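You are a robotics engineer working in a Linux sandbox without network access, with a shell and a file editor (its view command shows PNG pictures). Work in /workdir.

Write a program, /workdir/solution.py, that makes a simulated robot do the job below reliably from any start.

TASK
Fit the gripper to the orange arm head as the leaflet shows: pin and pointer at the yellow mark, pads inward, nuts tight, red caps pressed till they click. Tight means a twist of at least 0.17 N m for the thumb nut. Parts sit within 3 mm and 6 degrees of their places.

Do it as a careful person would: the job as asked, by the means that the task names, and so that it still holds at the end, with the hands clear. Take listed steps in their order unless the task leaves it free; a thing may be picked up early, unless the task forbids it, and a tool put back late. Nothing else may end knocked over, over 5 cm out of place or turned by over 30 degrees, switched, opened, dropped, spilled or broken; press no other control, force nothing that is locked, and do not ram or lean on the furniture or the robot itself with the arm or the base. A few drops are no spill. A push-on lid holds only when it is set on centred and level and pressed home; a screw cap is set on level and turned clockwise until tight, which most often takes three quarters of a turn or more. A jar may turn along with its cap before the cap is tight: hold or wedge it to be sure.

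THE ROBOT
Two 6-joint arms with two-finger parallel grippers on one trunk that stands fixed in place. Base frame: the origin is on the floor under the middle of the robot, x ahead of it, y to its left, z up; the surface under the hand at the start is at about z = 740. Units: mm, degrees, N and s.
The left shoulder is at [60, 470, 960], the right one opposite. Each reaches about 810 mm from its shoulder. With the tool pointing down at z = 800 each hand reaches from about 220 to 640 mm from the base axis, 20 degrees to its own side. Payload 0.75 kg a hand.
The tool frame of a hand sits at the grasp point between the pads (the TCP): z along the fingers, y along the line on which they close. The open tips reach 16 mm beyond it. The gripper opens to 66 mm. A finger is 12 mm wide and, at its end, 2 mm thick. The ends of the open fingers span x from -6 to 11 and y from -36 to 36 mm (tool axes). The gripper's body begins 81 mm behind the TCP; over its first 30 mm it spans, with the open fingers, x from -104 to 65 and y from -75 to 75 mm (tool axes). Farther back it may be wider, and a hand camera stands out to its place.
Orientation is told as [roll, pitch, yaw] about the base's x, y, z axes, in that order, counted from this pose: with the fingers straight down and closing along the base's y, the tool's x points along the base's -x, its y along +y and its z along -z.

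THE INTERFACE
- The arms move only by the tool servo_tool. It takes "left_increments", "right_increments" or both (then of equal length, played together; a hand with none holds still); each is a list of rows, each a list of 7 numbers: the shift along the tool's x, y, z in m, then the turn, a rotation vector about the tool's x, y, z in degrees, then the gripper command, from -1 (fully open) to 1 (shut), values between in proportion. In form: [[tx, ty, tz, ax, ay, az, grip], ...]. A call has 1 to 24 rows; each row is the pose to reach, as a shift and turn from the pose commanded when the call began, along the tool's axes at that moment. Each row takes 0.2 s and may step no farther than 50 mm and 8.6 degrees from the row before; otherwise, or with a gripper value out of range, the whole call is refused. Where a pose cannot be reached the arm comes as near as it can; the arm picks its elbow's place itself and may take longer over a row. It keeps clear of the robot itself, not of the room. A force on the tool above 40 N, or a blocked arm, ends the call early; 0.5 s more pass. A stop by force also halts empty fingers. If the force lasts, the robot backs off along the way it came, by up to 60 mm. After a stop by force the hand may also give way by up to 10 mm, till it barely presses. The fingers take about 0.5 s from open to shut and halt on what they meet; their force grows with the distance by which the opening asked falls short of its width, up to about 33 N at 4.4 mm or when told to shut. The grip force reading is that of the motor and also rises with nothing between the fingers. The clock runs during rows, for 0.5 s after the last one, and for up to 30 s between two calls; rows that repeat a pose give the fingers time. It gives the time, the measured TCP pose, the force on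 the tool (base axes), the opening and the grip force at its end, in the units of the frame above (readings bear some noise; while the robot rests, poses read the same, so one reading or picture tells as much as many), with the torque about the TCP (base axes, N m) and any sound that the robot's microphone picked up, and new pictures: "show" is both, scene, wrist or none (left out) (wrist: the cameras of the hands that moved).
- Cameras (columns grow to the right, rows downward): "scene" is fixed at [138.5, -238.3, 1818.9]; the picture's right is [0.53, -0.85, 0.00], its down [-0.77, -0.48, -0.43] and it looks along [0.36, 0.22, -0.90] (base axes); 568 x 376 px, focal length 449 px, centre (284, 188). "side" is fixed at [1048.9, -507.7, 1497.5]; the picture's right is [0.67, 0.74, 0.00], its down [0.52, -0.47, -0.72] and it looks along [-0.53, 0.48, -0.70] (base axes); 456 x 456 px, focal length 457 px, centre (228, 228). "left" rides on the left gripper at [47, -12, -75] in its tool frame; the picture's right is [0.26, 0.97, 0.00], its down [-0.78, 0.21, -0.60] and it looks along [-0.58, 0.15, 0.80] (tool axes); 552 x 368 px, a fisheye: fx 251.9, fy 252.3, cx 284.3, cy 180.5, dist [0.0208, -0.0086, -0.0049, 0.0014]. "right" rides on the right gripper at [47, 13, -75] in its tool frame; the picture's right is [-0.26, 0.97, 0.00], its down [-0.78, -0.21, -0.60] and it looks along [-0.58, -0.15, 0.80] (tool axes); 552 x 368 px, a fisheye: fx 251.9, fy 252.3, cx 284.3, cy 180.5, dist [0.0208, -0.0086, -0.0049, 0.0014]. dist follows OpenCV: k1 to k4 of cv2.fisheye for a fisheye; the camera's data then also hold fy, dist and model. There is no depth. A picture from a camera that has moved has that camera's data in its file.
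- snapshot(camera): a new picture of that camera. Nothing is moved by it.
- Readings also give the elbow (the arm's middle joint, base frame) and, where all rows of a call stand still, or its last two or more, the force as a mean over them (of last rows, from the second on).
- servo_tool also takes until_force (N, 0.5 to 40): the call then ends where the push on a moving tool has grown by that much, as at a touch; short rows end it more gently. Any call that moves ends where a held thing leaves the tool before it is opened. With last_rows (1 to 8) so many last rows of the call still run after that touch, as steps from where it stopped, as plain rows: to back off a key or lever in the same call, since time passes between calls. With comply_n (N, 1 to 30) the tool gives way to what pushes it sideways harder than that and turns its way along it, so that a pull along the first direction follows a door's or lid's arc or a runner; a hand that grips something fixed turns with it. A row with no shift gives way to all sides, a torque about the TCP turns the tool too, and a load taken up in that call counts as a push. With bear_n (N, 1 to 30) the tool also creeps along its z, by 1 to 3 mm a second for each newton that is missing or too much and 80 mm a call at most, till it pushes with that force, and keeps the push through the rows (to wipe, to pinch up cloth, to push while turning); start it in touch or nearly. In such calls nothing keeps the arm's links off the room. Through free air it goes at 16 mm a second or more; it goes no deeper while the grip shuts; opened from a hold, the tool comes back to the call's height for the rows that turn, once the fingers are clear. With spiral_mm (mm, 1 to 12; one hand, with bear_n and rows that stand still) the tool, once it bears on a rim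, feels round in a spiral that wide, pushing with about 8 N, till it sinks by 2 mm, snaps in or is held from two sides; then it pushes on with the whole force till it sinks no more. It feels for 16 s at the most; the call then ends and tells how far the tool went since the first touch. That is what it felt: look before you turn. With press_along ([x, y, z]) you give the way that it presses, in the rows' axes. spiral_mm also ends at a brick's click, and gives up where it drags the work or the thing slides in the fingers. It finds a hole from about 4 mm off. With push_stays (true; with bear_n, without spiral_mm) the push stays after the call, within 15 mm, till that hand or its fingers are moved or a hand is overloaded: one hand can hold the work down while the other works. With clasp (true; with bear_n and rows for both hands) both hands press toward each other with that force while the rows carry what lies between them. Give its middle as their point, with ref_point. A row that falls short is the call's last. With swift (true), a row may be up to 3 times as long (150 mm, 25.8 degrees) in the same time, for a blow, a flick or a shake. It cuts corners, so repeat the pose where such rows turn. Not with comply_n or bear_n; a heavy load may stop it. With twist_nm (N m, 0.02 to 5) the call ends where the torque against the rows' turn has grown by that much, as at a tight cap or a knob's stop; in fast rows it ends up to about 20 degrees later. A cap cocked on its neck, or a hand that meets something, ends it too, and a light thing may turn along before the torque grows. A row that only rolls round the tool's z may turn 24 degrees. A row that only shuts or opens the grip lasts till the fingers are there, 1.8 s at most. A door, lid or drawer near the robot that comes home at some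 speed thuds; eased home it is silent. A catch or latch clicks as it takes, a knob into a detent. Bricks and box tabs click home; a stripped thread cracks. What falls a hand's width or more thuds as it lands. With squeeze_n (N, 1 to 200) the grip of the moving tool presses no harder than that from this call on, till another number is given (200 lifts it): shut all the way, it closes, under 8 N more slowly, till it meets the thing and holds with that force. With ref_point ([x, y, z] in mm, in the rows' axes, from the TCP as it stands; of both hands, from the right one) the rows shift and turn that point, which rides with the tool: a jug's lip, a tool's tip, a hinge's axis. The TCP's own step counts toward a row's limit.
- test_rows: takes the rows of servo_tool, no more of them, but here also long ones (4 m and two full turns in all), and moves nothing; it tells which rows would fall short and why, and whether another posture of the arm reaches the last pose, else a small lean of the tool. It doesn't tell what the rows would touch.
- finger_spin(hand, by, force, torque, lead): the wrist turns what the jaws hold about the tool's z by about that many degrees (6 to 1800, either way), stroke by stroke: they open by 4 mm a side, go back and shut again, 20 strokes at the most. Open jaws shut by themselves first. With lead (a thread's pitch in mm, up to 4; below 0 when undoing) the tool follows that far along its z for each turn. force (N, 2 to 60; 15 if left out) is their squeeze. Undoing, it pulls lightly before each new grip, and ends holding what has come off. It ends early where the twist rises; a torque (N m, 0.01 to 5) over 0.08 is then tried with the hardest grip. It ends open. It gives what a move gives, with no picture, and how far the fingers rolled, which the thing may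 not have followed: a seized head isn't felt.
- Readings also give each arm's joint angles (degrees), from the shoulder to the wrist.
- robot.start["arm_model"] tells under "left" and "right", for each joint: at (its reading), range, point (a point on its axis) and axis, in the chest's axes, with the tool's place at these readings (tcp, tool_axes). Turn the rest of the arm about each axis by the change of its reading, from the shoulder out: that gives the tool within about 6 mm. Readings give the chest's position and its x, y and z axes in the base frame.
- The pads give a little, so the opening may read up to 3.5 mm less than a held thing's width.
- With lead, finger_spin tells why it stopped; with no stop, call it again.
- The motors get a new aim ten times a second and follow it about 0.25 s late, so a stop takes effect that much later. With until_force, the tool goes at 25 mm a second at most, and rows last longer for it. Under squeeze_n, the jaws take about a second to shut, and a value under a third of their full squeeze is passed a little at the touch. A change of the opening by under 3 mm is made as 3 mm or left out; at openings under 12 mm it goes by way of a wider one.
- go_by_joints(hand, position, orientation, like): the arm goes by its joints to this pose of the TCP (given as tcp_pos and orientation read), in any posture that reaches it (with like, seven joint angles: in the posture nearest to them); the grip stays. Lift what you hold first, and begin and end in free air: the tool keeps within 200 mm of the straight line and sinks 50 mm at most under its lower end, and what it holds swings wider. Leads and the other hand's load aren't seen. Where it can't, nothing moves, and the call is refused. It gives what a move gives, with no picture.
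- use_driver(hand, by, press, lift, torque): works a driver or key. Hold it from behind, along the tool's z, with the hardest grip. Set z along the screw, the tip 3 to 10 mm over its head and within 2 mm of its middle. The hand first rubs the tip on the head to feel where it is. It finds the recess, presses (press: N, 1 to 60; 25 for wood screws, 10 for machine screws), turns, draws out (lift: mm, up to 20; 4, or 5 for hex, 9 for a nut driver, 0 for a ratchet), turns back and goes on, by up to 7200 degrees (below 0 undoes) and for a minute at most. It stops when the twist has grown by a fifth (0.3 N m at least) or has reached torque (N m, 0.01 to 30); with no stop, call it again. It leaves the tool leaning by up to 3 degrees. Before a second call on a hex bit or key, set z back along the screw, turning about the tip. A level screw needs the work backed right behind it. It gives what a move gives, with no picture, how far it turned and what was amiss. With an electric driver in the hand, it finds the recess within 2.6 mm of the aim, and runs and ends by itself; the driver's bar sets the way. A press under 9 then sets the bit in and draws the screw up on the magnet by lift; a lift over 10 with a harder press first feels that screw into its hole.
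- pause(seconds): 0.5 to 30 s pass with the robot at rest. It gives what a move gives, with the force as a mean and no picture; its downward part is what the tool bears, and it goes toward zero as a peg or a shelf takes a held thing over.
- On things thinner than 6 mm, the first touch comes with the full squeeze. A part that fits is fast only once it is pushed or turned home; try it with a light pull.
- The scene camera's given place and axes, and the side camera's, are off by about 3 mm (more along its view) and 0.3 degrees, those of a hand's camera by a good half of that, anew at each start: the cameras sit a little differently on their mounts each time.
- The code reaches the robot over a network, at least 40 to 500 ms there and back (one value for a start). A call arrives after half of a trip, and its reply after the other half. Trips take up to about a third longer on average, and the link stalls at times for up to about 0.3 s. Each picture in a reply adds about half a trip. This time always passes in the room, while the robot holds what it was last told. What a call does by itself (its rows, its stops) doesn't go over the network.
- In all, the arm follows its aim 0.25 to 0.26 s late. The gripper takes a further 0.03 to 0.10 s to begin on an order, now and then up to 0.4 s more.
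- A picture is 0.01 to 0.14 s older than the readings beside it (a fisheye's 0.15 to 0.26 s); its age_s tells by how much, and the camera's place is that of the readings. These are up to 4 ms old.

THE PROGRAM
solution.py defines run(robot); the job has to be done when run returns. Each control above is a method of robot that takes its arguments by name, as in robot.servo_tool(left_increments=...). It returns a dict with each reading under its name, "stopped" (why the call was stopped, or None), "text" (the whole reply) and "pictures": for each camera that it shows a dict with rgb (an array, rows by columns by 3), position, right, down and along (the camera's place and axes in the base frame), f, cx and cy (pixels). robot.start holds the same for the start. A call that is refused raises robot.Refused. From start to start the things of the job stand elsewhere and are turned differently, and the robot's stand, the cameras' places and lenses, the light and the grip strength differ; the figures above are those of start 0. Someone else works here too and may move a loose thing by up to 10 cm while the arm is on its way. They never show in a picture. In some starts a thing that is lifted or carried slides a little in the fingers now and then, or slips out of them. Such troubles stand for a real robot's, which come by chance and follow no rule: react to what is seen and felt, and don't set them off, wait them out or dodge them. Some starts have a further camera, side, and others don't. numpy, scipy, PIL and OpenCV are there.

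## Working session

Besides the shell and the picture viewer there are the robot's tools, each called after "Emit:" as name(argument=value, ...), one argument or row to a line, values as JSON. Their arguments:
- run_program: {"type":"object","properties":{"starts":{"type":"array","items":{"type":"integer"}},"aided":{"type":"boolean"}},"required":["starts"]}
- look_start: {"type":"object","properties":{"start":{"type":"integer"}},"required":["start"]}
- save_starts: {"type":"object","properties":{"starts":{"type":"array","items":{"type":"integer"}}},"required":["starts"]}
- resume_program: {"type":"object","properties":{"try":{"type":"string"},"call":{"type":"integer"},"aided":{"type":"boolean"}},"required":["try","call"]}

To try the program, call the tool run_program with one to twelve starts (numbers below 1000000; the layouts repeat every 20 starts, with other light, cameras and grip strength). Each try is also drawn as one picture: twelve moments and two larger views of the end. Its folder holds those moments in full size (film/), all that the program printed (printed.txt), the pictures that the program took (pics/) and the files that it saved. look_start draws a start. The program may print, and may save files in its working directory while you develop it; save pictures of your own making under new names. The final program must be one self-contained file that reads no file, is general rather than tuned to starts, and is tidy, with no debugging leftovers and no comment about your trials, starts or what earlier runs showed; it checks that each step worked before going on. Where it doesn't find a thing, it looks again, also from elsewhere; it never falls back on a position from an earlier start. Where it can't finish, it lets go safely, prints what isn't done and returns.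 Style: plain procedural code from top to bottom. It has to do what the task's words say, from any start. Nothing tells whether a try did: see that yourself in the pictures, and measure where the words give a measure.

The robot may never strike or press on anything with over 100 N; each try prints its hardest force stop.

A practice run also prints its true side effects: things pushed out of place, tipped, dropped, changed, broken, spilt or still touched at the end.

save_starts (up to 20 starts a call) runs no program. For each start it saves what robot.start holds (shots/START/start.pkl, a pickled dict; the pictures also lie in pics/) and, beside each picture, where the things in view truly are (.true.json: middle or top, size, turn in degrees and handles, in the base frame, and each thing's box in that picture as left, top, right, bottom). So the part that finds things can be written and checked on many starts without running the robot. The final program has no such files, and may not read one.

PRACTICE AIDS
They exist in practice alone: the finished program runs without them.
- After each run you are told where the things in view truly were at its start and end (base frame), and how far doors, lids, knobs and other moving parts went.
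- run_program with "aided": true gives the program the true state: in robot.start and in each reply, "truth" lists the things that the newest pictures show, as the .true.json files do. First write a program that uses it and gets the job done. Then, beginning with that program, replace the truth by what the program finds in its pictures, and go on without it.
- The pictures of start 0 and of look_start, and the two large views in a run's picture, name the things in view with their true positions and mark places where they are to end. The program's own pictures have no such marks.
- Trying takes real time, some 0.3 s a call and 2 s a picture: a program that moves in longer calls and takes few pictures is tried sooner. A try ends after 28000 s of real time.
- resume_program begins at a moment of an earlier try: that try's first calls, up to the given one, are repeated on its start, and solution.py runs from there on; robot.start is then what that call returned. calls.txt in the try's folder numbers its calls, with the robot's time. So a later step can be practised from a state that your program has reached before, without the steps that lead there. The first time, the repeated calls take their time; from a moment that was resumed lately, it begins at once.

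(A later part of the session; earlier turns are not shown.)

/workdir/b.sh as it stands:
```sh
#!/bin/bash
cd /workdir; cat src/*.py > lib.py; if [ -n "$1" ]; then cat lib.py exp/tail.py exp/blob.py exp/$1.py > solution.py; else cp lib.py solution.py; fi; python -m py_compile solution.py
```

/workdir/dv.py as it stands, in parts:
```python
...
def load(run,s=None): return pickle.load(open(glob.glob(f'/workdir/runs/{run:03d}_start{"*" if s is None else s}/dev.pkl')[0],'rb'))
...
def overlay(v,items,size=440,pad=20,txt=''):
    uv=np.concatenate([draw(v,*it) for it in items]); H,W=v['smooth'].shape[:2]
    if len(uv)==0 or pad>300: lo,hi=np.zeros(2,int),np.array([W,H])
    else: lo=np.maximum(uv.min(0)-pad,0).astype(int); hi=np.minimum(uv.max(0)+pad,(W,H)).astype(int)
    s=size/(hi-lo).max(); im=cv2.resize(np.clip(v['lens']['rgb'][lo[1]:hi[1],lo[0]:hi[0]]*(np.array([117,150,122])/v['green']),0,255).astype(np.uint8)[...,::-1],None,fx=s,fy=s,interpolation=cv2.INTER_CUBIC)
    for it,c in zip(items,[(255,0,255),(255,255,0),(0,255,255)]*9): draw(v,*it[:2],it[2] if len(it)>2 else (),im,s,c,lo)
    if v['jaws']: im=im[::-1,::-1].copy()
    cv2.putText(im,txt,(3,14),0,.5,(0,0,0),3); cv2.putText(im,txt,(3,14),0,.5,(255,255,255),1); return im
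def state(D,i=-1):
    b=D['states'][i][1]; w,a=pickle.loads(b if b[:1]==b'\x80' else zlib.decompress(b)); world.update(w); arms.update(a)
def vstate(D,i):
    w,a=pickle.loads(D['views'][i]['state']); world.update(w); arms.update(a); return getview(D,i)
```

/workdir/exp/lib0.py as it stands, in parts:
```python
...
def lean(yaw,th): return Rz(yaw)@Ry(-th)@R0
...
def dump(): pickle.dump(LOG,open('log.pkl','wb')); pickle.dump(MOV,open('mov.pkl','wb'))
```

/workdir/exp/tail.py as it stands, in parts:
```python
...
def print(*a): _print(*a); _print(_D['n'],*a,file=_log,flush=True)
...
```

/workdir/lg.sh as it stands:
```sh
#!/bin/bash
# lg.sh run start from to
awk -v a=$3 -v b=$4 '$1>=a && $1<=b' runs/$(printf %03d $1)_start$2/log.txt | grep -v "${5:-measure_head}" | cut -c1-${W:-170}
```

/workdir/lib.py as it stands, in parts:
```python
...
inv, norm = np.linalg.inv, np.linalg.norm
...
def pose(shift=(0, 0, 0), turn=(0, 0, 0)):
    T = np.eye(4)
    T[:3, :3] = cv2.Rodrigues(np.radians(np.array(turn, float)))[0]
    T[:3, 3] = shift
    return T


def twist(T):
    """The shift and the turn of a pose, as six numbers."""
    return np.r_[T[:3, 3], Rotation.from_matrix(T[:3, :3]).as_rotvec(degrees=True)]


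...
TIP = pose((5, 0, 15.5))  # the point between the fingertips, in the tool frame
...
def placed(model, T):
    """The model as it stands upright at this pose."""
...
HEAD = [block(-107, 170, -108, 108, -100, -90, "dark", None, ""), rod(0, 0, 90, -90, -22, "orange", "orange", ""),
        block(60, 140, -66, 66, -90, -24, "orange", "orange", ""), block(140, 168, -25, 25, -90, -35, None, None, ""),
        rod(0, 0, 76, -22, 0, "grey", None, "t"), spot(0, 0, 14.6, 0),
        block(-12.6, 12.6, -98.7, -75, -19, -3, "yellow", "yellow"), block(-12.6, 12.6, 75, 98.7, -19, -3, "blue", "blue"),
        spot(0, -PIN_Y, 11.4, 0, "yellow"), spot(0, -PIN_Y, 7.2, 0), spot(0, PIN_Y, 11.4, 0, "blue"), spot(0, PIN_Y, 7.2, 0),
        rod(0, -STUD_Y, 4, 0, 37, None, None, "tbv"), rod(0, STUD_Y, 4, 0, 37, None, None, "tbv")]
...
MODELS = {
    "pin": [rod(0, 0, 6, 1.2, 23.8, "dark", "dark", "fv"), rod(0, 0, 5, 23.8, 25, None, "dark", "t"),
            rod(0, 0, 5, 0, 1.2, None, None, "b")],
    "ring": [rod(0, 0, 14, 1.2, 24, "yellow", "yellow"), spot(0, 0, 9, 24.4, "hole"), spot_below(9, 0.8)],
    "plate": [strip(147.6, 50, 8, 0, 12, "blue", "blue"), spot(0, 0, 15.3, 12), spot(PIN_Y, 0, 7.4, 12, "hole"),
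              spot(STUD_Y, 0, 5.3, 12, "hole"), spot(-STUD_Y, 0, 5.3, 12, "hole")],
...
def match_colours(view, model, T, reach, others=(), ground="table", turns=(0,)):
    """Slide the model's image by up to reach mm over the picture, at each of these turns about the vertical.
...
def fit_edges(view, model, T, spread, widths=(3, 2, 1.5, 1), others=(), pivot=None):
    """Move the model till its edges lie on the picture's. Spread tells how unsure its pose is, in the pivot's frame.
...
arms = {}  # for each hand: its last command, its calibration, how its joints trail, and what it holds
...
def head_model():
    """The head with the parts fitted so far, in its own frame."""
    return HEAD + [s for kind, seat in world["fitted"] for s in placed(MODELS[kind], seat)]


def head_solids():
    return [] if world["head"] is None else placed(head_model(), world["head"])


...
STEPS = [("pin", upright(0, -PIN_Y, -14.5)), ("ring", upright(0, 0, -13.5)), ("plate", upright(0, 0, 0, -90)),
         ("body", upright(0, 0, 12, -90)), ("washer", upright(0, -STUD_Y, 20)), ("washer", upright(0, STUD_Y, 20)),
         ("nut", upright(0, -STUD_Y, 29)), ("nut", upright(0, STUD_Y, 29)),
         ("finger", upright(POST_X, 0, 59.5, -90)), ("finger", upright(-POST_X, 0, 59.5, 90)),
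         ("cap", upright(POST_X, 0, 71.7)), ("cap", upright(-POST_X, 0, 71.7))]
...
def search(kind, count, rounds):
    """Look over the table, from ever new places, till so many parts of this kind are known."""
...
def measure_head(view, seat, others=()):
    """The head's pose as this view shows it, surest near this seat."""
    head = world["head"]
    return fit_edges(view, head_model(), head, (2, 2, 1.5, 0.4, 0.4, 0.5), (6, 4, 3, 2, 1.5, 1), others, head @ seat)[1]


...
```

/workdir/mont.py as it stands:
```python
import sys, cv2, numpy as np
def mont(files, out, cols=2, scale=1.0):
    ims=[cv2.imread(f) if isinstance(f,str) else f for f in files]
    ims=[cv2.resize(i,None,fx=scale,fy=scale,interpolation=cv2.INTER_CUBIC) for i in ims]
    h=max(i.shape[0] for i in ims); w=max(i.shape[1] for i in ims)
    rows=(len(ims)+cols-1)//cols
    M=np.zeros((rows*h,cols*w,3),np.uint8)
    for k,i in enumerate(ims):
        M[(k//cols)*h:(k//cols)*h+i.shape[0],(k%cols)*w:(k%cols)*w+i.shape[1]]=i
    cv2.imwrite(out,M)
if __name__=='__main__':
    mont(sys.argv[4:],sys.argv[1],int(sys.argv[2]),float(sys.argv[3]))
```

View /workdir/view/a.png

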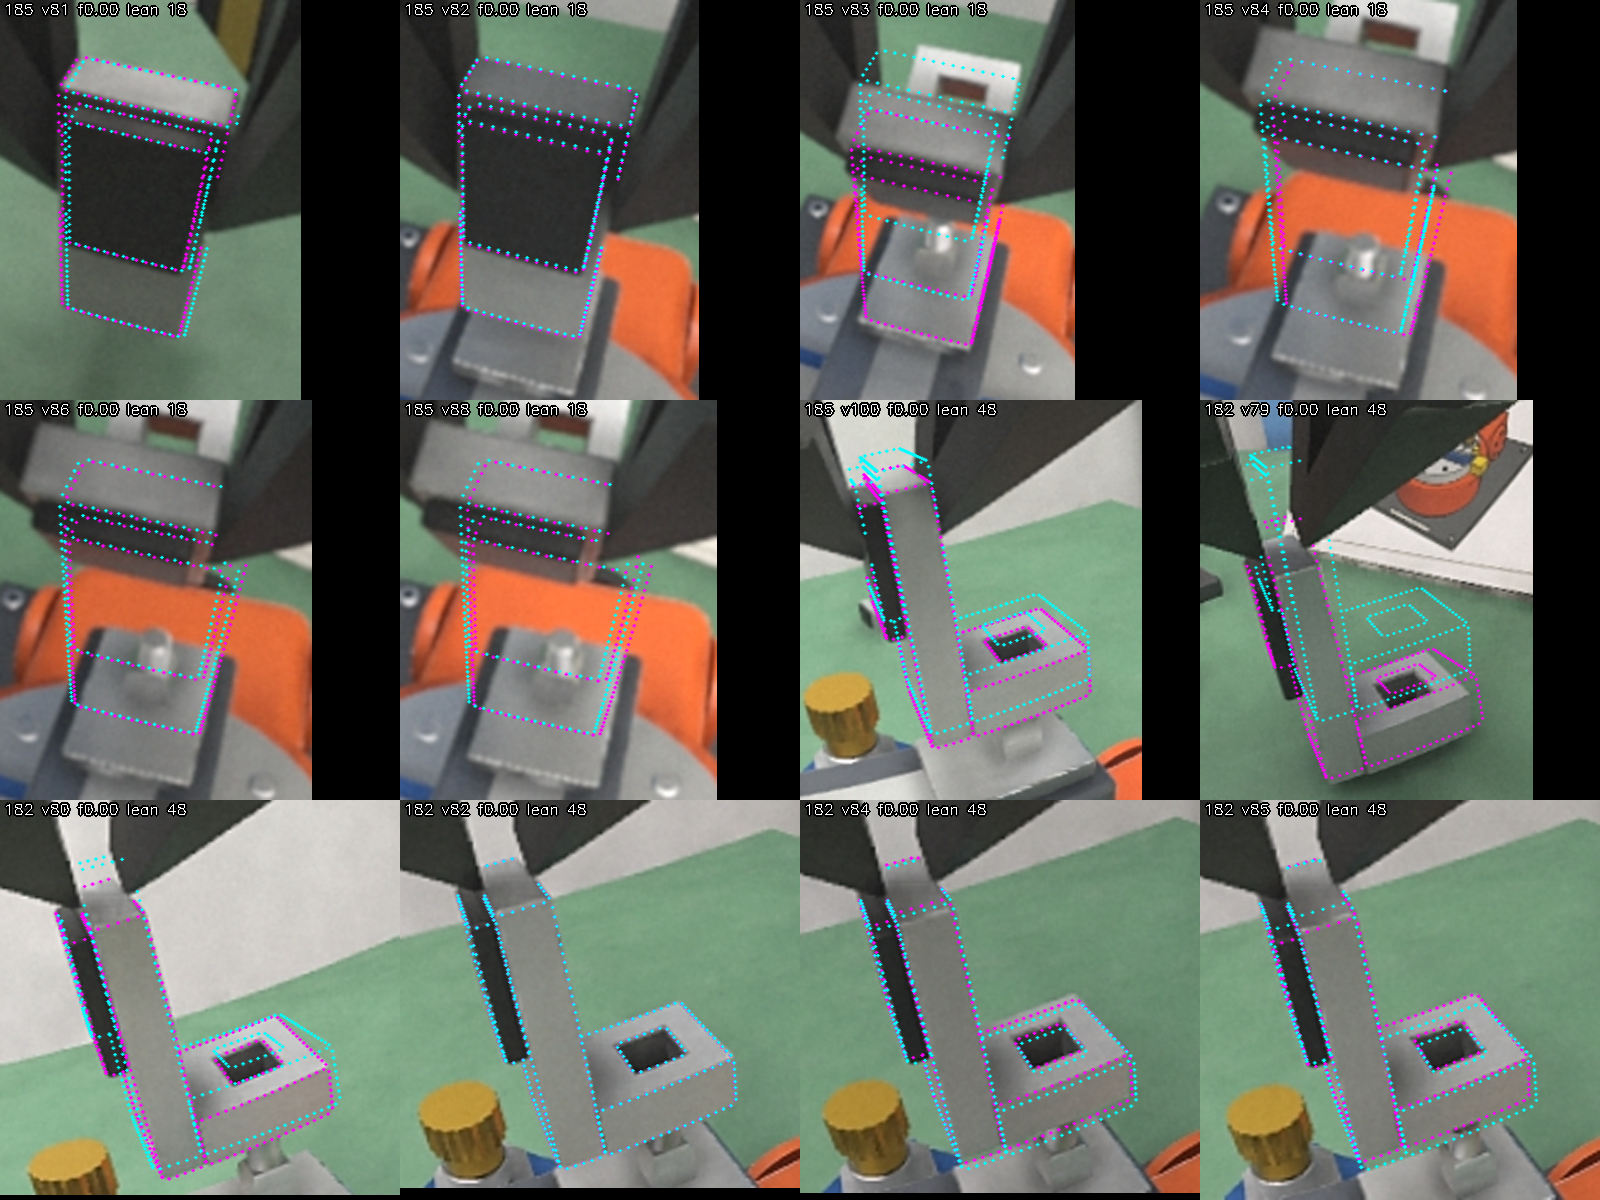

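```bash
cd /workdir; export OMP_NUM_THREADS=1; cat > w6.py <<'E'
import glob,re,numpy as np,collections
P=collections.defaultdict(list)
for f in sorted(glob.glob('runs/02[5-9]_start*/log.txt')+glob.glob('runs/030_start*/log.txt')):
    k=None; L=open(f).read().split('\n')
    for i,l in enumerate(L):
        m=re.search(r'==== (\w+) .*(left|right) lean(-?\d+)',l)
        if m: k=m.group(1); lean=m.group(3); c=0
        m=re.search(r' load (v\d+).*\[(.*)\] w([\d.]+)',l)
        if m:
            c+=1; x=np.array(m.group(2).split(),float)
            if np.linalg.norm(x[:3])>3.5 or np.linalg.norm(x[3:])>4:
                nxt=[]
                for l2 in L[i+1:]:
                    if '====' in l2: break
                    if 'enter' in l2: nxt.append(l2.split()[2][0])
                    if 'Trying' in l2: nxt.append(l2.split(':')[1][:30])
                print(f[5:17],k,lean,'#%d'%c,m.group(1),x,m.group(3),' '.join(nxt))
        m=re.search(r'lower (\S+) \((?:np.int64\()?(\d+)\)?,\) -> (\S+) xy',l)
        if m and int(m.group(2))>=4 and 'np.int' in l: P[k].append((f[8:17],l.split()[0],int(m.group(2)),float(m.group(3)),float(re.search(r'-> (\S+)',L[i-1]).group(1)) if '->' in L[i-1] else None))
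for k,v in P.items():
    print(k,len(v))
    for x in v:
        if x[2]>=6 or k=='finger': print('   ',x)
E
python w6.py | cut -c1-170
```

```text
025_start123 cap 18 #1 v85 [-3.8  0.5 -0.8 -0.  -0.  -0. ] 16.8 
025_start123 cap 66 #1 v89 [-2.   0.9  3.3  0.  -4.6  0.1] 16.8 F T
025_start125 cap 60 #1 v95 [-4.4  1.1  6.2  0.  -3.4  0.1] 16.7 T
025_start125 cap 30 #1 v100 [-1.9  0.6  2.9  0.  -3.1 -0. ] 16.7 T
025_start131 cap 30 #1 v91 [-1.9  0.6  3.4  0.1 -1.  -0.1] 16.6 
025_start131 cap 66 #2 v96 [-1.4  0.6  1.5 -0.  -8.   0.1] 16.8 T  the cap is not down in its se
025_start131 cap 78 #1 v100 [ 2.2  0.  -3.8 -0.1 -7.9  0.5] 17.0 F F F F F F F F F F F F  the cap does not go into its 
025_start131 cap 90 #2 v125 [-1.8  1.   5.1 -0.1  1.7  0.2] 16.8 
025_start133 body 48 #2 v46 [ 1.4 -0.4 -1.  -0.1 11.3  0. ] 31.5 
025_start133 body 48 #3 v47 [ 3.7 -2.2 -3.4  1.8 11.2  0.2] 31.8 
025_start133 body 48 #4 v48 [ 4.4 -0.8 -1.   0.5  0.4  1. ] 31.8 
025_start133 cap 72 #1 v96 [-4.   0.8  1.2  0.1 -3.8 -0.3] 16.8 T F F F F F F F F T F F  the cap does not go into its 
025_start133 cap 72 #3 v98 [-1.7 -0.   1.4  0.  -6.6 -0.1] 16.8 F F F F F F F F T F F  the cap does not go into its 
025_start133 cap 72 #13 v108 [-1.4 -0.2  4.  -0.1 -2.6  0.2] 16.8 F F  the cap does not go into its 
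025_start133 cap 72 #1 v121 [-2.1  1.  -0.3  0.2 -4.8 -0.3] 16.8 T  the cap is not down in its se
025_start134 finger 48 #2 v81 [ 2.6  0.   2.7 -0.1  0.9 -0.1] 12.1 T
025_start135 cap 12 #3 v108 [-0.2 -0.  -0.6 -0.3  4.   0.1] 16.8 
025_start136 cap 60 #1 v86 [-2.5  1.3  4.7  0.2 -3.5 -0.2] 16.8 T
025_start136 cap 30 #1 v92 [-3.3  0.7  3.1  0.1 -2.4 -0. ] 16.4 T
025_start137 plate 30 #1 v32 [-9.3  1.3  4.8  1.  -0.2 -1. ] 49.6 T
025_start137 plate 30 #2 v33 [-3.6  0.   2.7 -0.8  0.2  0.6] 49.6 T
025_start137 cap 66 #4 v106 [-0.8 -0.2 -0.1  0.  -7.8 -0. ] 16.7 F T F F F F F F F F F  the cap does not go into its 
025_start137 cap 66 #7 v109 [-0.5 -0.2 -0.2 -0.3 -5.5  0.4] 17.0 F F F F F F F F F  the cap does not go into its 
027_start140 cap 12 #1 v91 [-1.8  0.3  4.5 -0.1 -0.2  0. ] 17.2 
027_start140 cap 30 #1 v100 [-1.4  0.2  4.6  0.3  1.1 -0.2] 16.8 F T
027_start144 cap 72 #1 v97 [-3.8  0.9  0.3 -0.1 -1.5  0.6] 17.0 T
027_start152 cap 30 #1 v85 [-3.8 -0.2  4.6 -0.   0.9  0. ] 16.7 
027_start152 cap 36 #1 v94 [-2.2 -0.4  6.2  0.2  0.4 -0.1] 16.3 F F  the cap cannot be fitted as i
027_start152 cap 36 #3 v96 [ 0.8  0.1 -0.6  0.2 -4.7 -0.1] 16.3 F  the cap cannot be fitted as i
027_start152 cap 36 #5 v98 [  0.1  -0.    1.4   0.3 -13.   -0.2] 16.7  the cap cannot be fitted as i
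027_start156 washer 18 #1 v50 [-2.1  1.2  3.1 -0.3 -0.6  0.1] 20.6 T
027_start156 cap 30 #1 v94 [-2.3  0.8  4.6 -0.2  1.4  0.1] 16.3 T
027_start159 finger 54 #4 v76 [ 0.6  0.6 -1.6 -1.4 12.6  1.6] 23.2 T  the finger does not show in i
027_start159 finger 54 #5 v77 [ 5.   0.8  0.9 -1.2  5.   1.3] 23.2 T  the finger does not show in i
027_start159 finger 54 #6 v78 [ 1.   0.4 -2.4 -0.2 -7.7  1.4] 23.2 T  the finger does not show in i
027_start159 finger 42 #2 v99 [ 0.8 -0.  -1.6  0.4 -4.3 -0.1] 23.1 T  no hand can take and fit the   no hand can take and fit the   no hand can take and fit the   no hand
029_start160 body 30 #2 v63 [ 2.5  0.1  4.1 -0.   0.4  0.1] 41.8 T
029_start161 finger 48 #1 v83 [-1.3  0.7  4.2  0.6 -2.6  0.1] 22.8 T
029_start162 body 30 #1 v34 [ 0.3  0.9  0.2 -0.  17.2 -0. ] 31.7  injected drop  the body was not found  the body was not found  the body was not found  the body was not 
029_start163 finger 78 #1 v127 [-0.3  0.2  5.1 -1.6  2.9  0.1] 12.0 T
029_start166 finger 42 #2 v107 [ 5.7 -0.   5.7 -0.3  1.9 -0.5] 12.1 T
029_start167 pin -48 #1 v26 [ 1.4  2.2  0.8 -0.2 24.5 -0.2] 10.6 
029_start167 pin -48 #2 v27 [-1.3 -0.1  3.7 -0.2 -3.4 -0.1] 10.6 
029_start167 plate 42 #2 v47 [ 4.  -0.   4.5  0.3 -0.3  0.1] 49.4 T
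029_start167 cap 30 #3 v129 [-0.3  0.1  0.1  0.1 -6.7 -0. ] 16.8 F T
029_start170 nut 18 #3 v71 [ 0.4  0.3  4.  -0.5  0.3  0.2] 22.8 T
029_start170 finger 60 #1 v96 [-2.1  0.7  3.7 -0.  -0.1  0.2] 22.8 T
029_start170 finger 60 #2 v97 [ 4.2  0.   0.9  0.1 -0.1 -0.1] 22.8 T
029_start170 finger 36 #2 v105 [ 3.4  0.   4.6  0.2 -0.2 -0.2] 12.0 T
029_start170 cap 72 #1 v123 [-2.8  1.3 -2.   0.3 -1.7 -0.2] 17.0 T
029_start171 finger 30 #2 v98 [ 2.2 -0.1  2.9  0.1 -0.  -0.2] 12.0 T
029_start171 cap 48 #6 v191 [-0.3  0.   0.2 -0.1 -6.9  0.1] 16.9  the cap cannot be fitted as i
030_start182 finger 48 #1 v79 [ 9.9  2.   9.9  2.  12.4  0.1] 7.8 F F F  the finger cannot be fitted a  the right arm was stopped
030_start182 finger 48 #2 v80 [  7.7   0.1   1.3   0.4 -11.5  -2.5] 7.8 F F F  the finger cannot be fitted a  the right arm was stopped
030_start182 finger 48 #7 v85 [ 2.3  0.  -1.6  0.2 -6.5 -0.3] 7.8  the finger cannot be fitted a  the right arm was stopped
030_start185 finger 18 #3 v83 [ 9.4 -2.1  3.2  1.7 -0.1 -0.7] 23.0 T F T T T  the finger does not show in i
030_start185 finger 48 #2 v100 [ 3.   0.1  2.1  0.3 -0.2  0.5] 11.9 T
030_start186 plate 30 #2 v31 [ 2.8  0.1  5.8  0.   0.  -0.1] 49.3 T T
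030_start186 body 24 #2 v37 [ 0.5  0.1 -0.  -0.4  4.5 -0.1] 31.7 T
030_start186 cap 72 #1 v93 [-3.7  0.5 -0.5  0.1 -2.  -0.1] 17.0 T
ring 12
    ('_start127', '113', 6, 3.2, 3.2)
    ('_start127', '114', 8, 3.2, 3.2)
    ('_start168', '220', 6, 1.5, 1.5)
    ('_start168', '221', 8, 1.5, 1.5)
    ('_start179', '118', 6, 1.8, 1.9)
    ('_start179', '119', 8, 1.8, 1.8)
    ('_start190', '130', 6, 3.1, 3.1)
    ('_start190', '131', 8, 3.0, 3.1)
plate 22
    ('_start127', '143', 6, 25.0, 25.1)
    ('_start127', '144', 8, 25.0, 25.0)
    ('_start127', '158', 6, 24.8, 24.9)
    ('_start127', '159', 8, 3.7, 24.8)
    ('_start127', '160', 8, 0.1, 3.7)
    ('_start162', '141', 6, 1.6, 1.6)
    ('_start162', '142', 8, 1.5, 1.6)
    ('_start165', '199', 6, 24.9, 25.0)
    ('_start165', '200', 8, 24.8, 24.9)
    ('_start172', '135', 6, 24.8, 24.9)
    ('_start172', '136', 8, 24.7, 24.8)
    ('_start186', '141', 6, 25.7, 25.7)
    ('_start186', '142', 8, 25.7, 25.7)
    ('_start190', '164', 6, 24.8, 24.9)
    ('_start190', '165', 8, 24.8, 24.8)
pin 6
    ('_start131', '77', 6, 2.0, 1.9)
    ('_start131', '78', 8, 2.0, 2.0)
    ('_start136', '81', 6, 2.4, 2.3)
    ('_start136', '82', 8, 2.4, 2.4)
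finger 47
    ('_start131', '542', 4, 1.7, 1.6)
    ('_start131', '543', 6, 1.7, 1.7)
    ('_start131', '544', 8, 1.8, 1.7)
    ('_start133', '659', 4, 3.3, 3.4)
    ('_start133', '660', 6, 3.3, 3.3)
    ('_start133', '661', 8, 3.4, 3.3)
    ('_start133', '700', 4, 1.6, 1.8)
    ('_start133', '701', 6, 1.6, 1.6)
    ('_start133', '702', 8, 1.6, 1.6)
    ('_start136', '546', 4, 12.4, 12.4)
    ('_start136', '547', 6, 12.1, 12.4)
    ('_start136', '548', 8, 12.0, 12.1)
    ('_start144', '569', 4, 2.0, 2.1)
    ('_start144', '570', 6, 1.6, 2.0)
    ('_start144', '571', 8, 1.6, 1.6)
    ('_start145', '591', 4, 2.2, 2.1)
    ('_start145', '592', 6, 2.2, 2.2)
    ('_start145', '593', 8, 2.4, 2.2)
    ('_start156', '598', 4, 1.3, 1.5)
    ('_start158', '639', 4, 2.0, 2.1)
    ('_start158', '640', 6, 1.9, 2.0)
    ('_start158', '641', 8, 1.7, 1.9)
    ('_start164', '645', 4, 2.0, 2.4)
    ('_start164', '646', 6, 1.9, 2.0)
    ('_start164', '647', 8, 1.7, 1.9)
    ('_start166', '713', 4, 2.2, 12.7)
    ('_start166', '714', 4, 2.0, 2.2)
    ('_start166', '715', 6, 1.5, 2.0)
    ('_start170', '666', 4, 1.7, 2.2)
    ('_start170', '667', 6, 0.4, 1.7)
    ('_start171', '632', 4, 1.6, 1.6)
    ('_start171', '633', 6, 1.5, 1.6)
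    ('_start171', '634', 8, 1.6, 1.5)
    ('_start173', '687', 4, 2.1, 2.3)
    ('_start173', '688', 6, 2.2, 2.1)
    ('_start173', '689', 8, 2.2, 2.2)
    ('_start173', '724', 4, 1.7, 1.7)
    ('_start173', '725', 6, 1.7, 1.7)
    ('_start173', '726', 8, 1.3, 1.7)
    ('_start178', '647', 4, 10.9, 10.9)
    ('_start178', '648', 6, 10.0, 10.9)
    ('_start178', '649', 8, 9.7, 10.0)
    ('_start185', '565', 4, 9.6, 9.5)
    ('_start185', '566', 6, 9.2, 9.6)
    ('_start185', '567', 8, 6.6, 9.2)
    ('_start185', '568', 8, -3.4, 6.6)
    ('_start186', '588', 4, 1.0, 11.5)
body 14
    ('_start137', '232', 6, 10.2, 11.1)
    ('_start137', '233', 8, -1.0, 10.2)
    ('_start151', '165', 6, -0.8, 12.2)
    ('_start170', '231', 6, 12.1, 12.3)
    ('_start170', '232', 8, 12.2, 12.1)
    ('_start175', '207', 6, 12.6, 12.6)
    ('_start175', '208', 8, 12.6, 12.6)
    ('_start185', '196', 6, 9.2, 10.6)
    ('_start185', '197', 8, 8.6, 9.2)
cap 42
    ('_start140', '659', 6, 1.4, 1.5)
    ('_start152', '692', 6, 0.4, None)
    ('_start153', '781', 6, 0.8, None)
    ('_start155', '659', 6, 0.5, None)
    ('_start155', '688', 6, 3.4, 3.5)
    ('_start155', '689', 8, 3.4, 3.4)
    ('_start166', '869', 6, 0.8, None)
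    ('_start167', '730', 6, 1.1, None)
    ('_start168', '844', 6, 0.6, None)
    ('_start170', '794', 6, 0.8, None)
    ('_start173', '777', 6, 2.0, 2.2)
    ('_start173', '778', 8, 1.8, 2.0)
    ('_start176', '626', 6, 0.9, 1.7)
    ('_start177', '626', 6, 1.0, None)
```

```bash
cd /workdir; export OMP_NUM_THREADS=1; cat > w7.py <<'E'
from dv import *
ims=[]
r,s=int(sys.argv[1]),int(sys.argv[2]); D=load(r,s); state(D)
for i in map(int,sys.argv[3:]):
    v=vstate(D,i); seat=STEPS[8][1]; h=measure_head(v,seat)
    ims.append(overlay(v,[(MODELS['finger'],h@seat,placed(head_model()[:len(HEAD)+20],h)),(MODELS['finger'],h@STEPS[9][1],placed(head_model()[:len(HEAD)+20],h))],520,pad=25,txt='%d v%d'%(s,i)))
mont(ims,'view/a.png',3)
E
python w7.py 30 185 101 108 109 115 117 118 119 121 122
```

```text
(no output)
```

View /workdir/view/a.png

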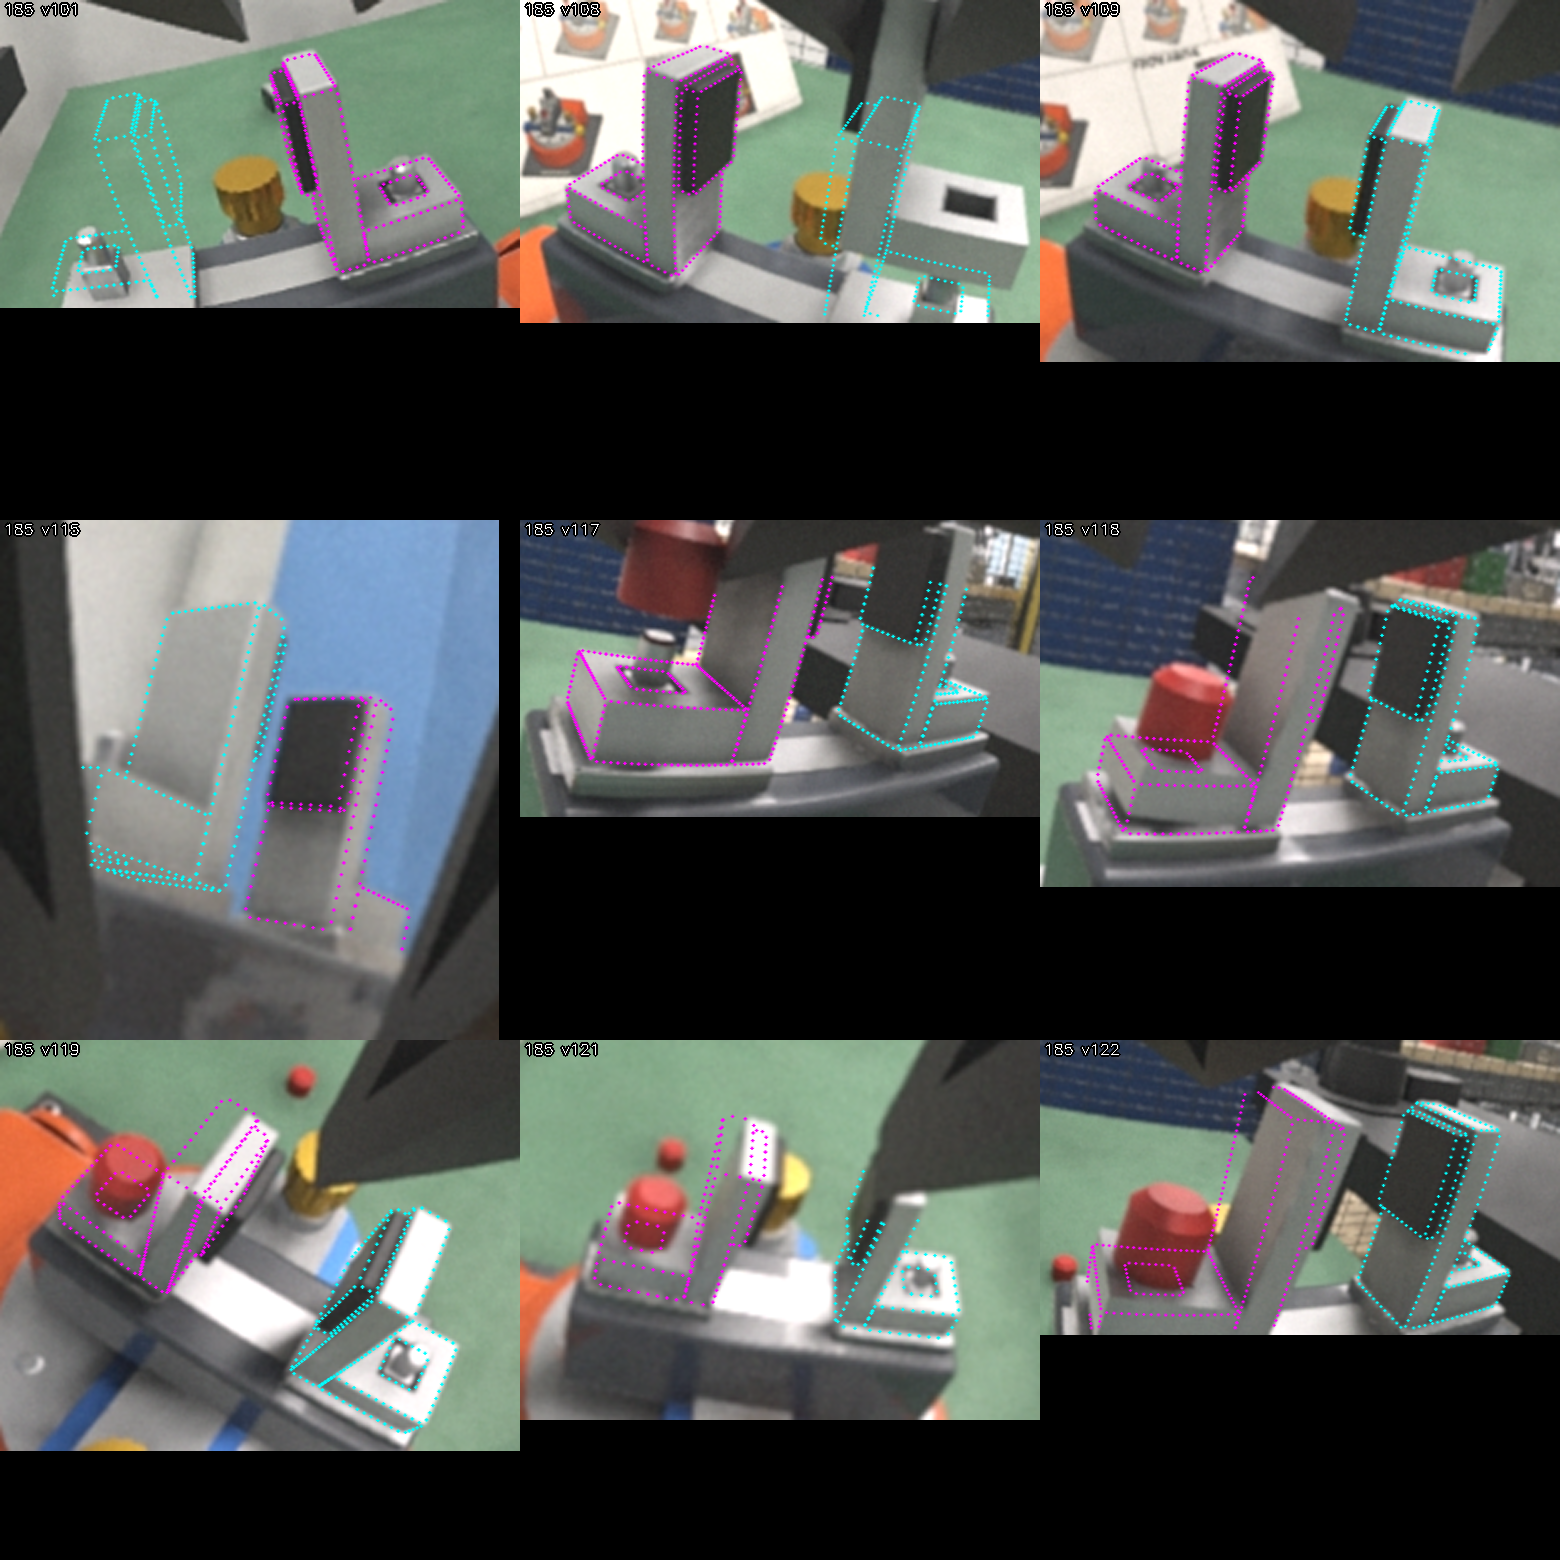

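```bash
cd /workdir; export OMP_NUM_THREADS=1; ./b.sh full; cat > w8.py <<'E'
from dv import *
import re,multiprocessing as mp
def job(f):
    run,s=int(f[5:8]),int(f.split('start')[1].split('/')[0]); D=load(run,s); state(D); out=[]
    for l in open(f):
        m=re.search(r' load v(\d+).*\[(.*)\] w',l)
        if not m: continue
        i=int(m.group(1)); x=np.array(m.group(2).split(),float); v=vstate(D,i); h=v['cam']; L=arms[h]['load']
        T=v['tool']@TIP@pose(x[:3],x[3:])@inv(TIP)@L['pose']; M=MODELS[L['kind']]; S=head_solids()
        fo,fit,_=fit_edges(v,M,T,(1,1,1,.2,.2,.3),(2,1.5,1,1),S,v['tool']@TIP); c=match_colours(v,M,fit,.5,S,None)[0]
        out.append((L['kind'],L['width'],L['lean'],run,s,i,fo,c))
    return out
with mp.Pool(2) as p: R=sum(p.map(job,sorted(glob.glob('runs/02[79]_start*/log.txt')+glob.glob('runs/030_start*/log.txt'))),[])
pickle.dump(R,open('loads.pkl','wb'))
for key in sorted({r[:2] for r in R}):
    Q=[r for r in R if r[:2]==key]; a=np.array([r[6:] for r in Q]); sc=a[:,0]*np.sqrt(a[:,1])
    print(key,len(Q),'edge',np.percentile(a[:,0],[0,3,10,50]),'col',np.percentile(a[:,1],[0,3,10,50]),'score',np.percentile(sc,[0,3,10,50]))
    print('     ',['%d:%d:%d l%d %.2f/%.2f'%(*r[3:6],r[2],*r[6:]) for r,x in sorted(zip(Q,sc),key=lambda z:z[1])[:9] if x<0.5])
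E
time python w8.py
```

```text
('body', 32) 25 edge [0.43 0.45 0.51 0.71] col [0.44 0.46 0.56 0.76] score [0.37 0.4  0.45 0.58]
      ['30:177:34 l-30 0.43/0.75', '27:150:38 l-24 0.46/0.78', '30:177:35 l-30 0.49/0.76', '30:190:44 l-24 0.53/0.79', '29:161:40 l24 0.72/0.46']
('body', 40) 67 edge [0.6  0.63 0.66 0.71] col [0.74 0.77 0.81 0.85] score [0.55 0.57 0.61 0.66]
      []
('body', 42) 33 edge [0.56 0.59 0.65 0.71] col [0.77 0.78 0.81 0.86] score [0.51 0.55 0.59 0.66]
      []
('cap', 18) 244 edge [0.4  0.5  0.75 0.84] col [0.42 0.56 0.72 0.9 ] score [0.37 0.47 0.62 0.78]
      ['29:171:161 l60 0.40/0.86', '29:171:159 l60 0.41/0.94', '29:171:160 l60 0.43/0.86', '29:171:172 l60 0.48/0.83', '29:171:170 l60 0.49/0.89', '29:171:169 l60 0.50/0.87', '29:171:167 l60 0.50/0.89', '29:171:168 l60 0.50/0.89', '29:171:165 l60 0.50/0.89']
('finger', 12.7) 116 edge [0.62 0.72 0.75 0.8 ] col [0.64 0.78 0.89 0.94] score [0.58 0.66 0.71 0.77]
      []
('finger', 24) 86 edge [0.24 0.3  0.62 0.74] col [0.5  0.53 0.63 0.97] score [0.17 0.21 0.53 0.72]
      ['30:185:88 l18 0.24/0.51', '30:185:87 l18 0.24/0.54', '30:185:86 l18 0.28/0.54', '30:185:85 l18 0.32/0.50', '30:185:84 l18 0.33/0.59', '27:159:79 l54 0.61/0.53', '30:185:83 l18 0.58/0.67', '27:159:77 l54 0.64/0.57']
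('nut', 24) 174 edge [0.67 0.74 0.77 0.83] col [0.13 0.17 0.4  0.94] score [0.28 0.33 0.5  0.8 ]
      ['30:179:69 l0 0.74/0.14', '29:165:83 l0 0.83/0.13', '29:170:78 l0 0.83/0.14', '29:163:86 l0 0.81/0.15', '27:152:64 l0 0.77/0.17', '27:145:72 l0 0.80/0.17', '27:151:64 l0 0.81/0.18', '29:171:90 l0 0.76/0.24', '30:186:68 l0 0.80/0.22']
('pin', 12) 85 edge [0.67 0.68 0.74 0.88] col [0.68 0.81 0.88 0.93] score [0.63 0.66 0.71 0.84]
      []
('plate', 50) 96 edge [0.78 0.84 0.86 0.9 ] col [0.78 0.83 0.83 0.89] score [0.73 0.78 0.81 0.85]
      []
('ring', 28) 73 edge [0.6  0.66 0.73 0.87] col [0.84 0.87 0.9  0.95] score [0.57 0.62 0.72 0.84]
      []
('washer', 22) 184 edge [0.48 0.66 0.71 0.81] col [0.64 0.71 0.81 0.94] score [0.41 0.59 0.67 0.76]
      ['27:152:47 l0 0.48/0.70', '27:152:46 l0 0.51/0.86']
real	0m27.574s
user	0m46.856s
sys	0m2.250s
```

```bash
cd /workdir; export OMP_NUM_THREADS=1; cat > w9.py <<'E'
from dv import *
ims=[]
for a in sys.argv[1:]:
    r,s,i=map(int,a.split(':')); D=load(r,s); state(D); v=vstate(D,i); h=v['cam']; L=arms[h]['load']; T=v['tool']@L['pose']; M=MODELS[L['kind']]; S=head_solids(); tip=v['tool']@TIP
    res=[]
    for back in (0,6,12):
      for ang in range(-84,85,14):
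        P=tip@pose((0,0,-back)); f,fit,_=fit_edges(v,M,P@pose(turn=(0,ang,0))@inv(P)@T,(3,1,3,1,6,1),(5,3,2,1.5,1),S,P); c=match_colours(v,M,fit,.5,S,None)[0]
        res.append((f*np.sqrt(c),f,c,back,ang,fit))
    res.sort(key=lambda x:-x[0])
    print(a,*['%.2f(%.2f %.2f) b%d a%d %s\n'%(*x[:5],twist(inv(tip)@x[5]@inv(T)@tip).round(0)) for x in res[:5]])
    ims.append(overlay(v,[(M,res[0][5]),(M,T)],400,pad=45,txt=a))
mont(ims,'view/a.png',4)
E
python w9.py 30:185:83 30:185:84 27:159:75 27:159:76 27:159:77 27:159:78 27:159:79; ./lg.sh 27 159 530 600 | head -50
```

```text
30:185:83 0.82(0.87 0.88) b6 a-28 [ -0.  -0.  -4.  -1. -32.  -0.]
 0.58(0.69 0.70) b6 a-42 [ -4.   0.  -4.  -0. -39.  -1.]
 0.53(0.65 0.68) b0 a-42 [  0.  -0.   0.  -0. -38.  -1.]
 0.53(0.57 0.87) b0 a-28 [  1.  -0.  -3.  -1. -29.  -0.]
 0.43(0.46 0.91) b12 a-28 [ -7.   0.   3.  -0. -29.  -1.]

30:185:84 0.39(0.47 0.70) b12 a-42 [ -9.   1.  -1.  -0. -40.  -0.]
 0.31(0.42 0.57) b6 a0 [ 3. -1. -6.  1. -1. -0.]
 0.31(0.44 0.51) b12 a14 [ 5. -1. -6.  1. 11.  0.]
 0.31(0.41 0.57) b12 a0 [ 2. -1. -6.  1. -1. -0.]
 0.31(0.41 0.57) b0 a0 [ 3. -1. -6.  1. -1. -0.]

27:159:75 0.66(0.68 0.93) b12 a14 [ 4.  0. -1. -0. 15.  0.]
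 0.62(0.65 0.92) b6 a42 [ 4.  0.  0. -0. 35. -0.]
 0.59(0.61 0.94) b12 a28 [ 5.  0.  0.  0. 27.  0.]
 0.59(0.62 0.91) b6 a28 [ 4.  0.  1. -0. 27. -0.]
 0.59(0.67 0.77) b0 a14 [-0. -0. -1. -0. 12.  1.]

27:159:76 0.60(0.66 0.84) b0 a-42 [  3.   1.  -3.  -0. -46.   1.]
 0.52(0.59 0.79) b6 a-42 [ -5.   0.  -0.  -0. -41.   1.]
 0.52(0.56 0.83) b0 a-56 [  0.   0.  -2.   0. -57.   1.]
 0.51(0.59 0.74) b6 a-28 [ -3.   0.  -1.  -0. -33.   1.]
 0.51(0.71 0.51) b0 a28 [ 1. -0. -2.  0. 12.  0.]

27:159:77 0.49(0.53 0.86) b0 a-56 [  0.   0.  -1.   1. -54.   1.]
 0.49(0.52 0.88) b6 a-56 [ -5.   1.  -1.   1. -56.  -1.]
 0.46(0.52 0.76) b0 a-42 [  1.   0.  -2.   0. -43.   1.]
 0.45(0.48 0.87) b0 a-70 [ -1.  -0.  -1.   1. -70.   0.]
 0.44(0.52 0.71) b0 a-28 [  1.   0.   0.   1. -31.   2.]

27:159:78 0.54(0.61 0.78) b0 a-42 [ -0.  -0.  -1.   2. -40.   3.]
 0.51(0.60 0.73) b0 a-28 [  1.   0.  -1.   2. -30.   2.]
 0.50(0.64 0.61) b6 a-14 [ -1.   0.  -2.   0. -15.   2.]
 0.49(0.51 0.91) b6 a-56 [ -7.  -0.   2.   1. -57.   0.]
 0.48(0.63 0.59) b0 a-14 [ -0.   0.  -3.   0. -16.   2.]

27:159:79 0.54(0.63 0.72) b6 a-28 [ -4.  -1.   4.   2. -24.   2.]
 0.50(0.62 0.64) b0 a-14 [ -1.  -1.   1.   1. -14.   1.]
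 0.49(0.58 0.73) b0 a-28 [ -1.  -1.   4.   2. -25.   2.]
 0.47(0.61 0.60) b12 a28 [ 6. -0.  3. -1. 29.  0.]
 0.47(0.52 0.82) b6 a-42 [ -7.  -1.   5.   2. -39.   0.]

 533 turn 8 Mz0.32 w23.2 TRUE 490 80 881 y147 t0
 534 turn 8 Mz0.29 w23.4 TRUE 490 80 881 y146 t0
 535 turn 8 Mz0.24 w22.9 TRUE 490 80 881 y146 t0
 536 turn 8 Mz0.32 w22.9 TRUE 490 80 881 y146 t0
 537 turn 32 Mz0.33 w22.9 TRUE 490 80 881 y146 t0
 541 locate v70 0.80 [ 0.   0.2 -1.2] e [0.8  0.81 0.4 ] c [0.85 0.85 0.82] TRUE 490 80 881 y146 t0
 546 note_parts v71 ca0.79(469,-289) fi0.78(544,-266) fi0.71(649,-184)
 546 choose ==== finger <544.6 -266.2 740.0 y-125.8 t0.0> right lean54 cost9.9  t1129
 550 part v72 0.84 [-0.1 -1.4  0.4  0.  -0.   1.4] TRUE 536 -258 767 y-124 t0
 559 load v73 f0.82 (tight 0.82 wide 0.83) [-0.4  0.4  0.4  0.  -0.   0.4] w23.1 t0.4 TRUE 535 -259 795 y-124 t0
 565 load v74 f0.69 (tight 0.69 wide 0.71) [-0.2 -0.1 -0.4  0.   0.   0.3] w23.1 t0.3 TRUE 521 23 950 y-90 t5
 569 load v75 f0.62 (tight 0.62 wide 0.75) [-0.1  0.  -0.2  0.   0.   0.3] w23.1 t0.2 TRUE 526 18 941 y-90 t5
 572 lower 24.0 () -> 31.3 xy[-4.4 -1.7]
 573 lower 24.0 () -> 31.2 xy[-4.6 -1.7]
 574 lower 24.0 () -> 30.1 xy[-4.7 -2.4]
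 575 lower 19.0 (2.5,) -> 17.2 xy[-10.9 -13.9]
 576 lower 15.7 (4,) -> -1.6 xy[-10.  -23.2]
 576 enter False TRUE 508 31 936 y-91 t51
 577 lower 29.6 (0,) -> 13.5 xy[ 0.2 -4.8]
 581 load v76 f0.70 (tight 0.34 wide 0.70) [ 0.6  0.6 -1.6 -1.4 12.6  1.6] w23.2 t13.2 TRUE 533 20 967 y-92 t51
 584 load v77 f0.63 (tight 0.42 wide 0.63) [ 5.   0.8  0.9 -1.2  5.   1.3] w23.2 t5.7 TRUE 534 19 970 y-92 t64
 586 load v78 f0.68 (tight 0.46 wide 0.68) [ 1.   0.4 -2.4 -0.2 -7.7  1.4] w23.2 t7.0 TRUE 536 19 982 y-93 t69
 589 load v79 f0.62 (tight 0.62 wide 0.66) [ 0.7 -0.6 -0.1 -0.   0.   0.5] w23.2 t1.6 TRUE 537 18 975 y-91 t63
 591 lower 24.0 () -> 23.4 xy[ 0.4 -0.6]
 592 lower 19.0 (2.5,) -> 8.5 xy[ 2.1 -2.3]
 592 enter True TRUE 536 16 957 y-92 t62
 593 lower -0.5 (2,) -> -9.4 xy[ 2.5 -2.4]
 594 lower -9.4 (0,) -> -9.9 xy[ 2.4 -1.3]
 597 locate v80 0.42 [-0.2 -0.   0.9] e [0.42 0.33 0.41 0.43] c [0.76 0.66 0.53 0.44] TRUE 546 8 932 y-126 t28
 600 locate v81 0.13 [ 0.  -0.   3.4] e [0.19 0.25 0.26 0.26] c [0.32 0.31 0.31 0.31] TRUE 546 8 932 y-126 t28
```

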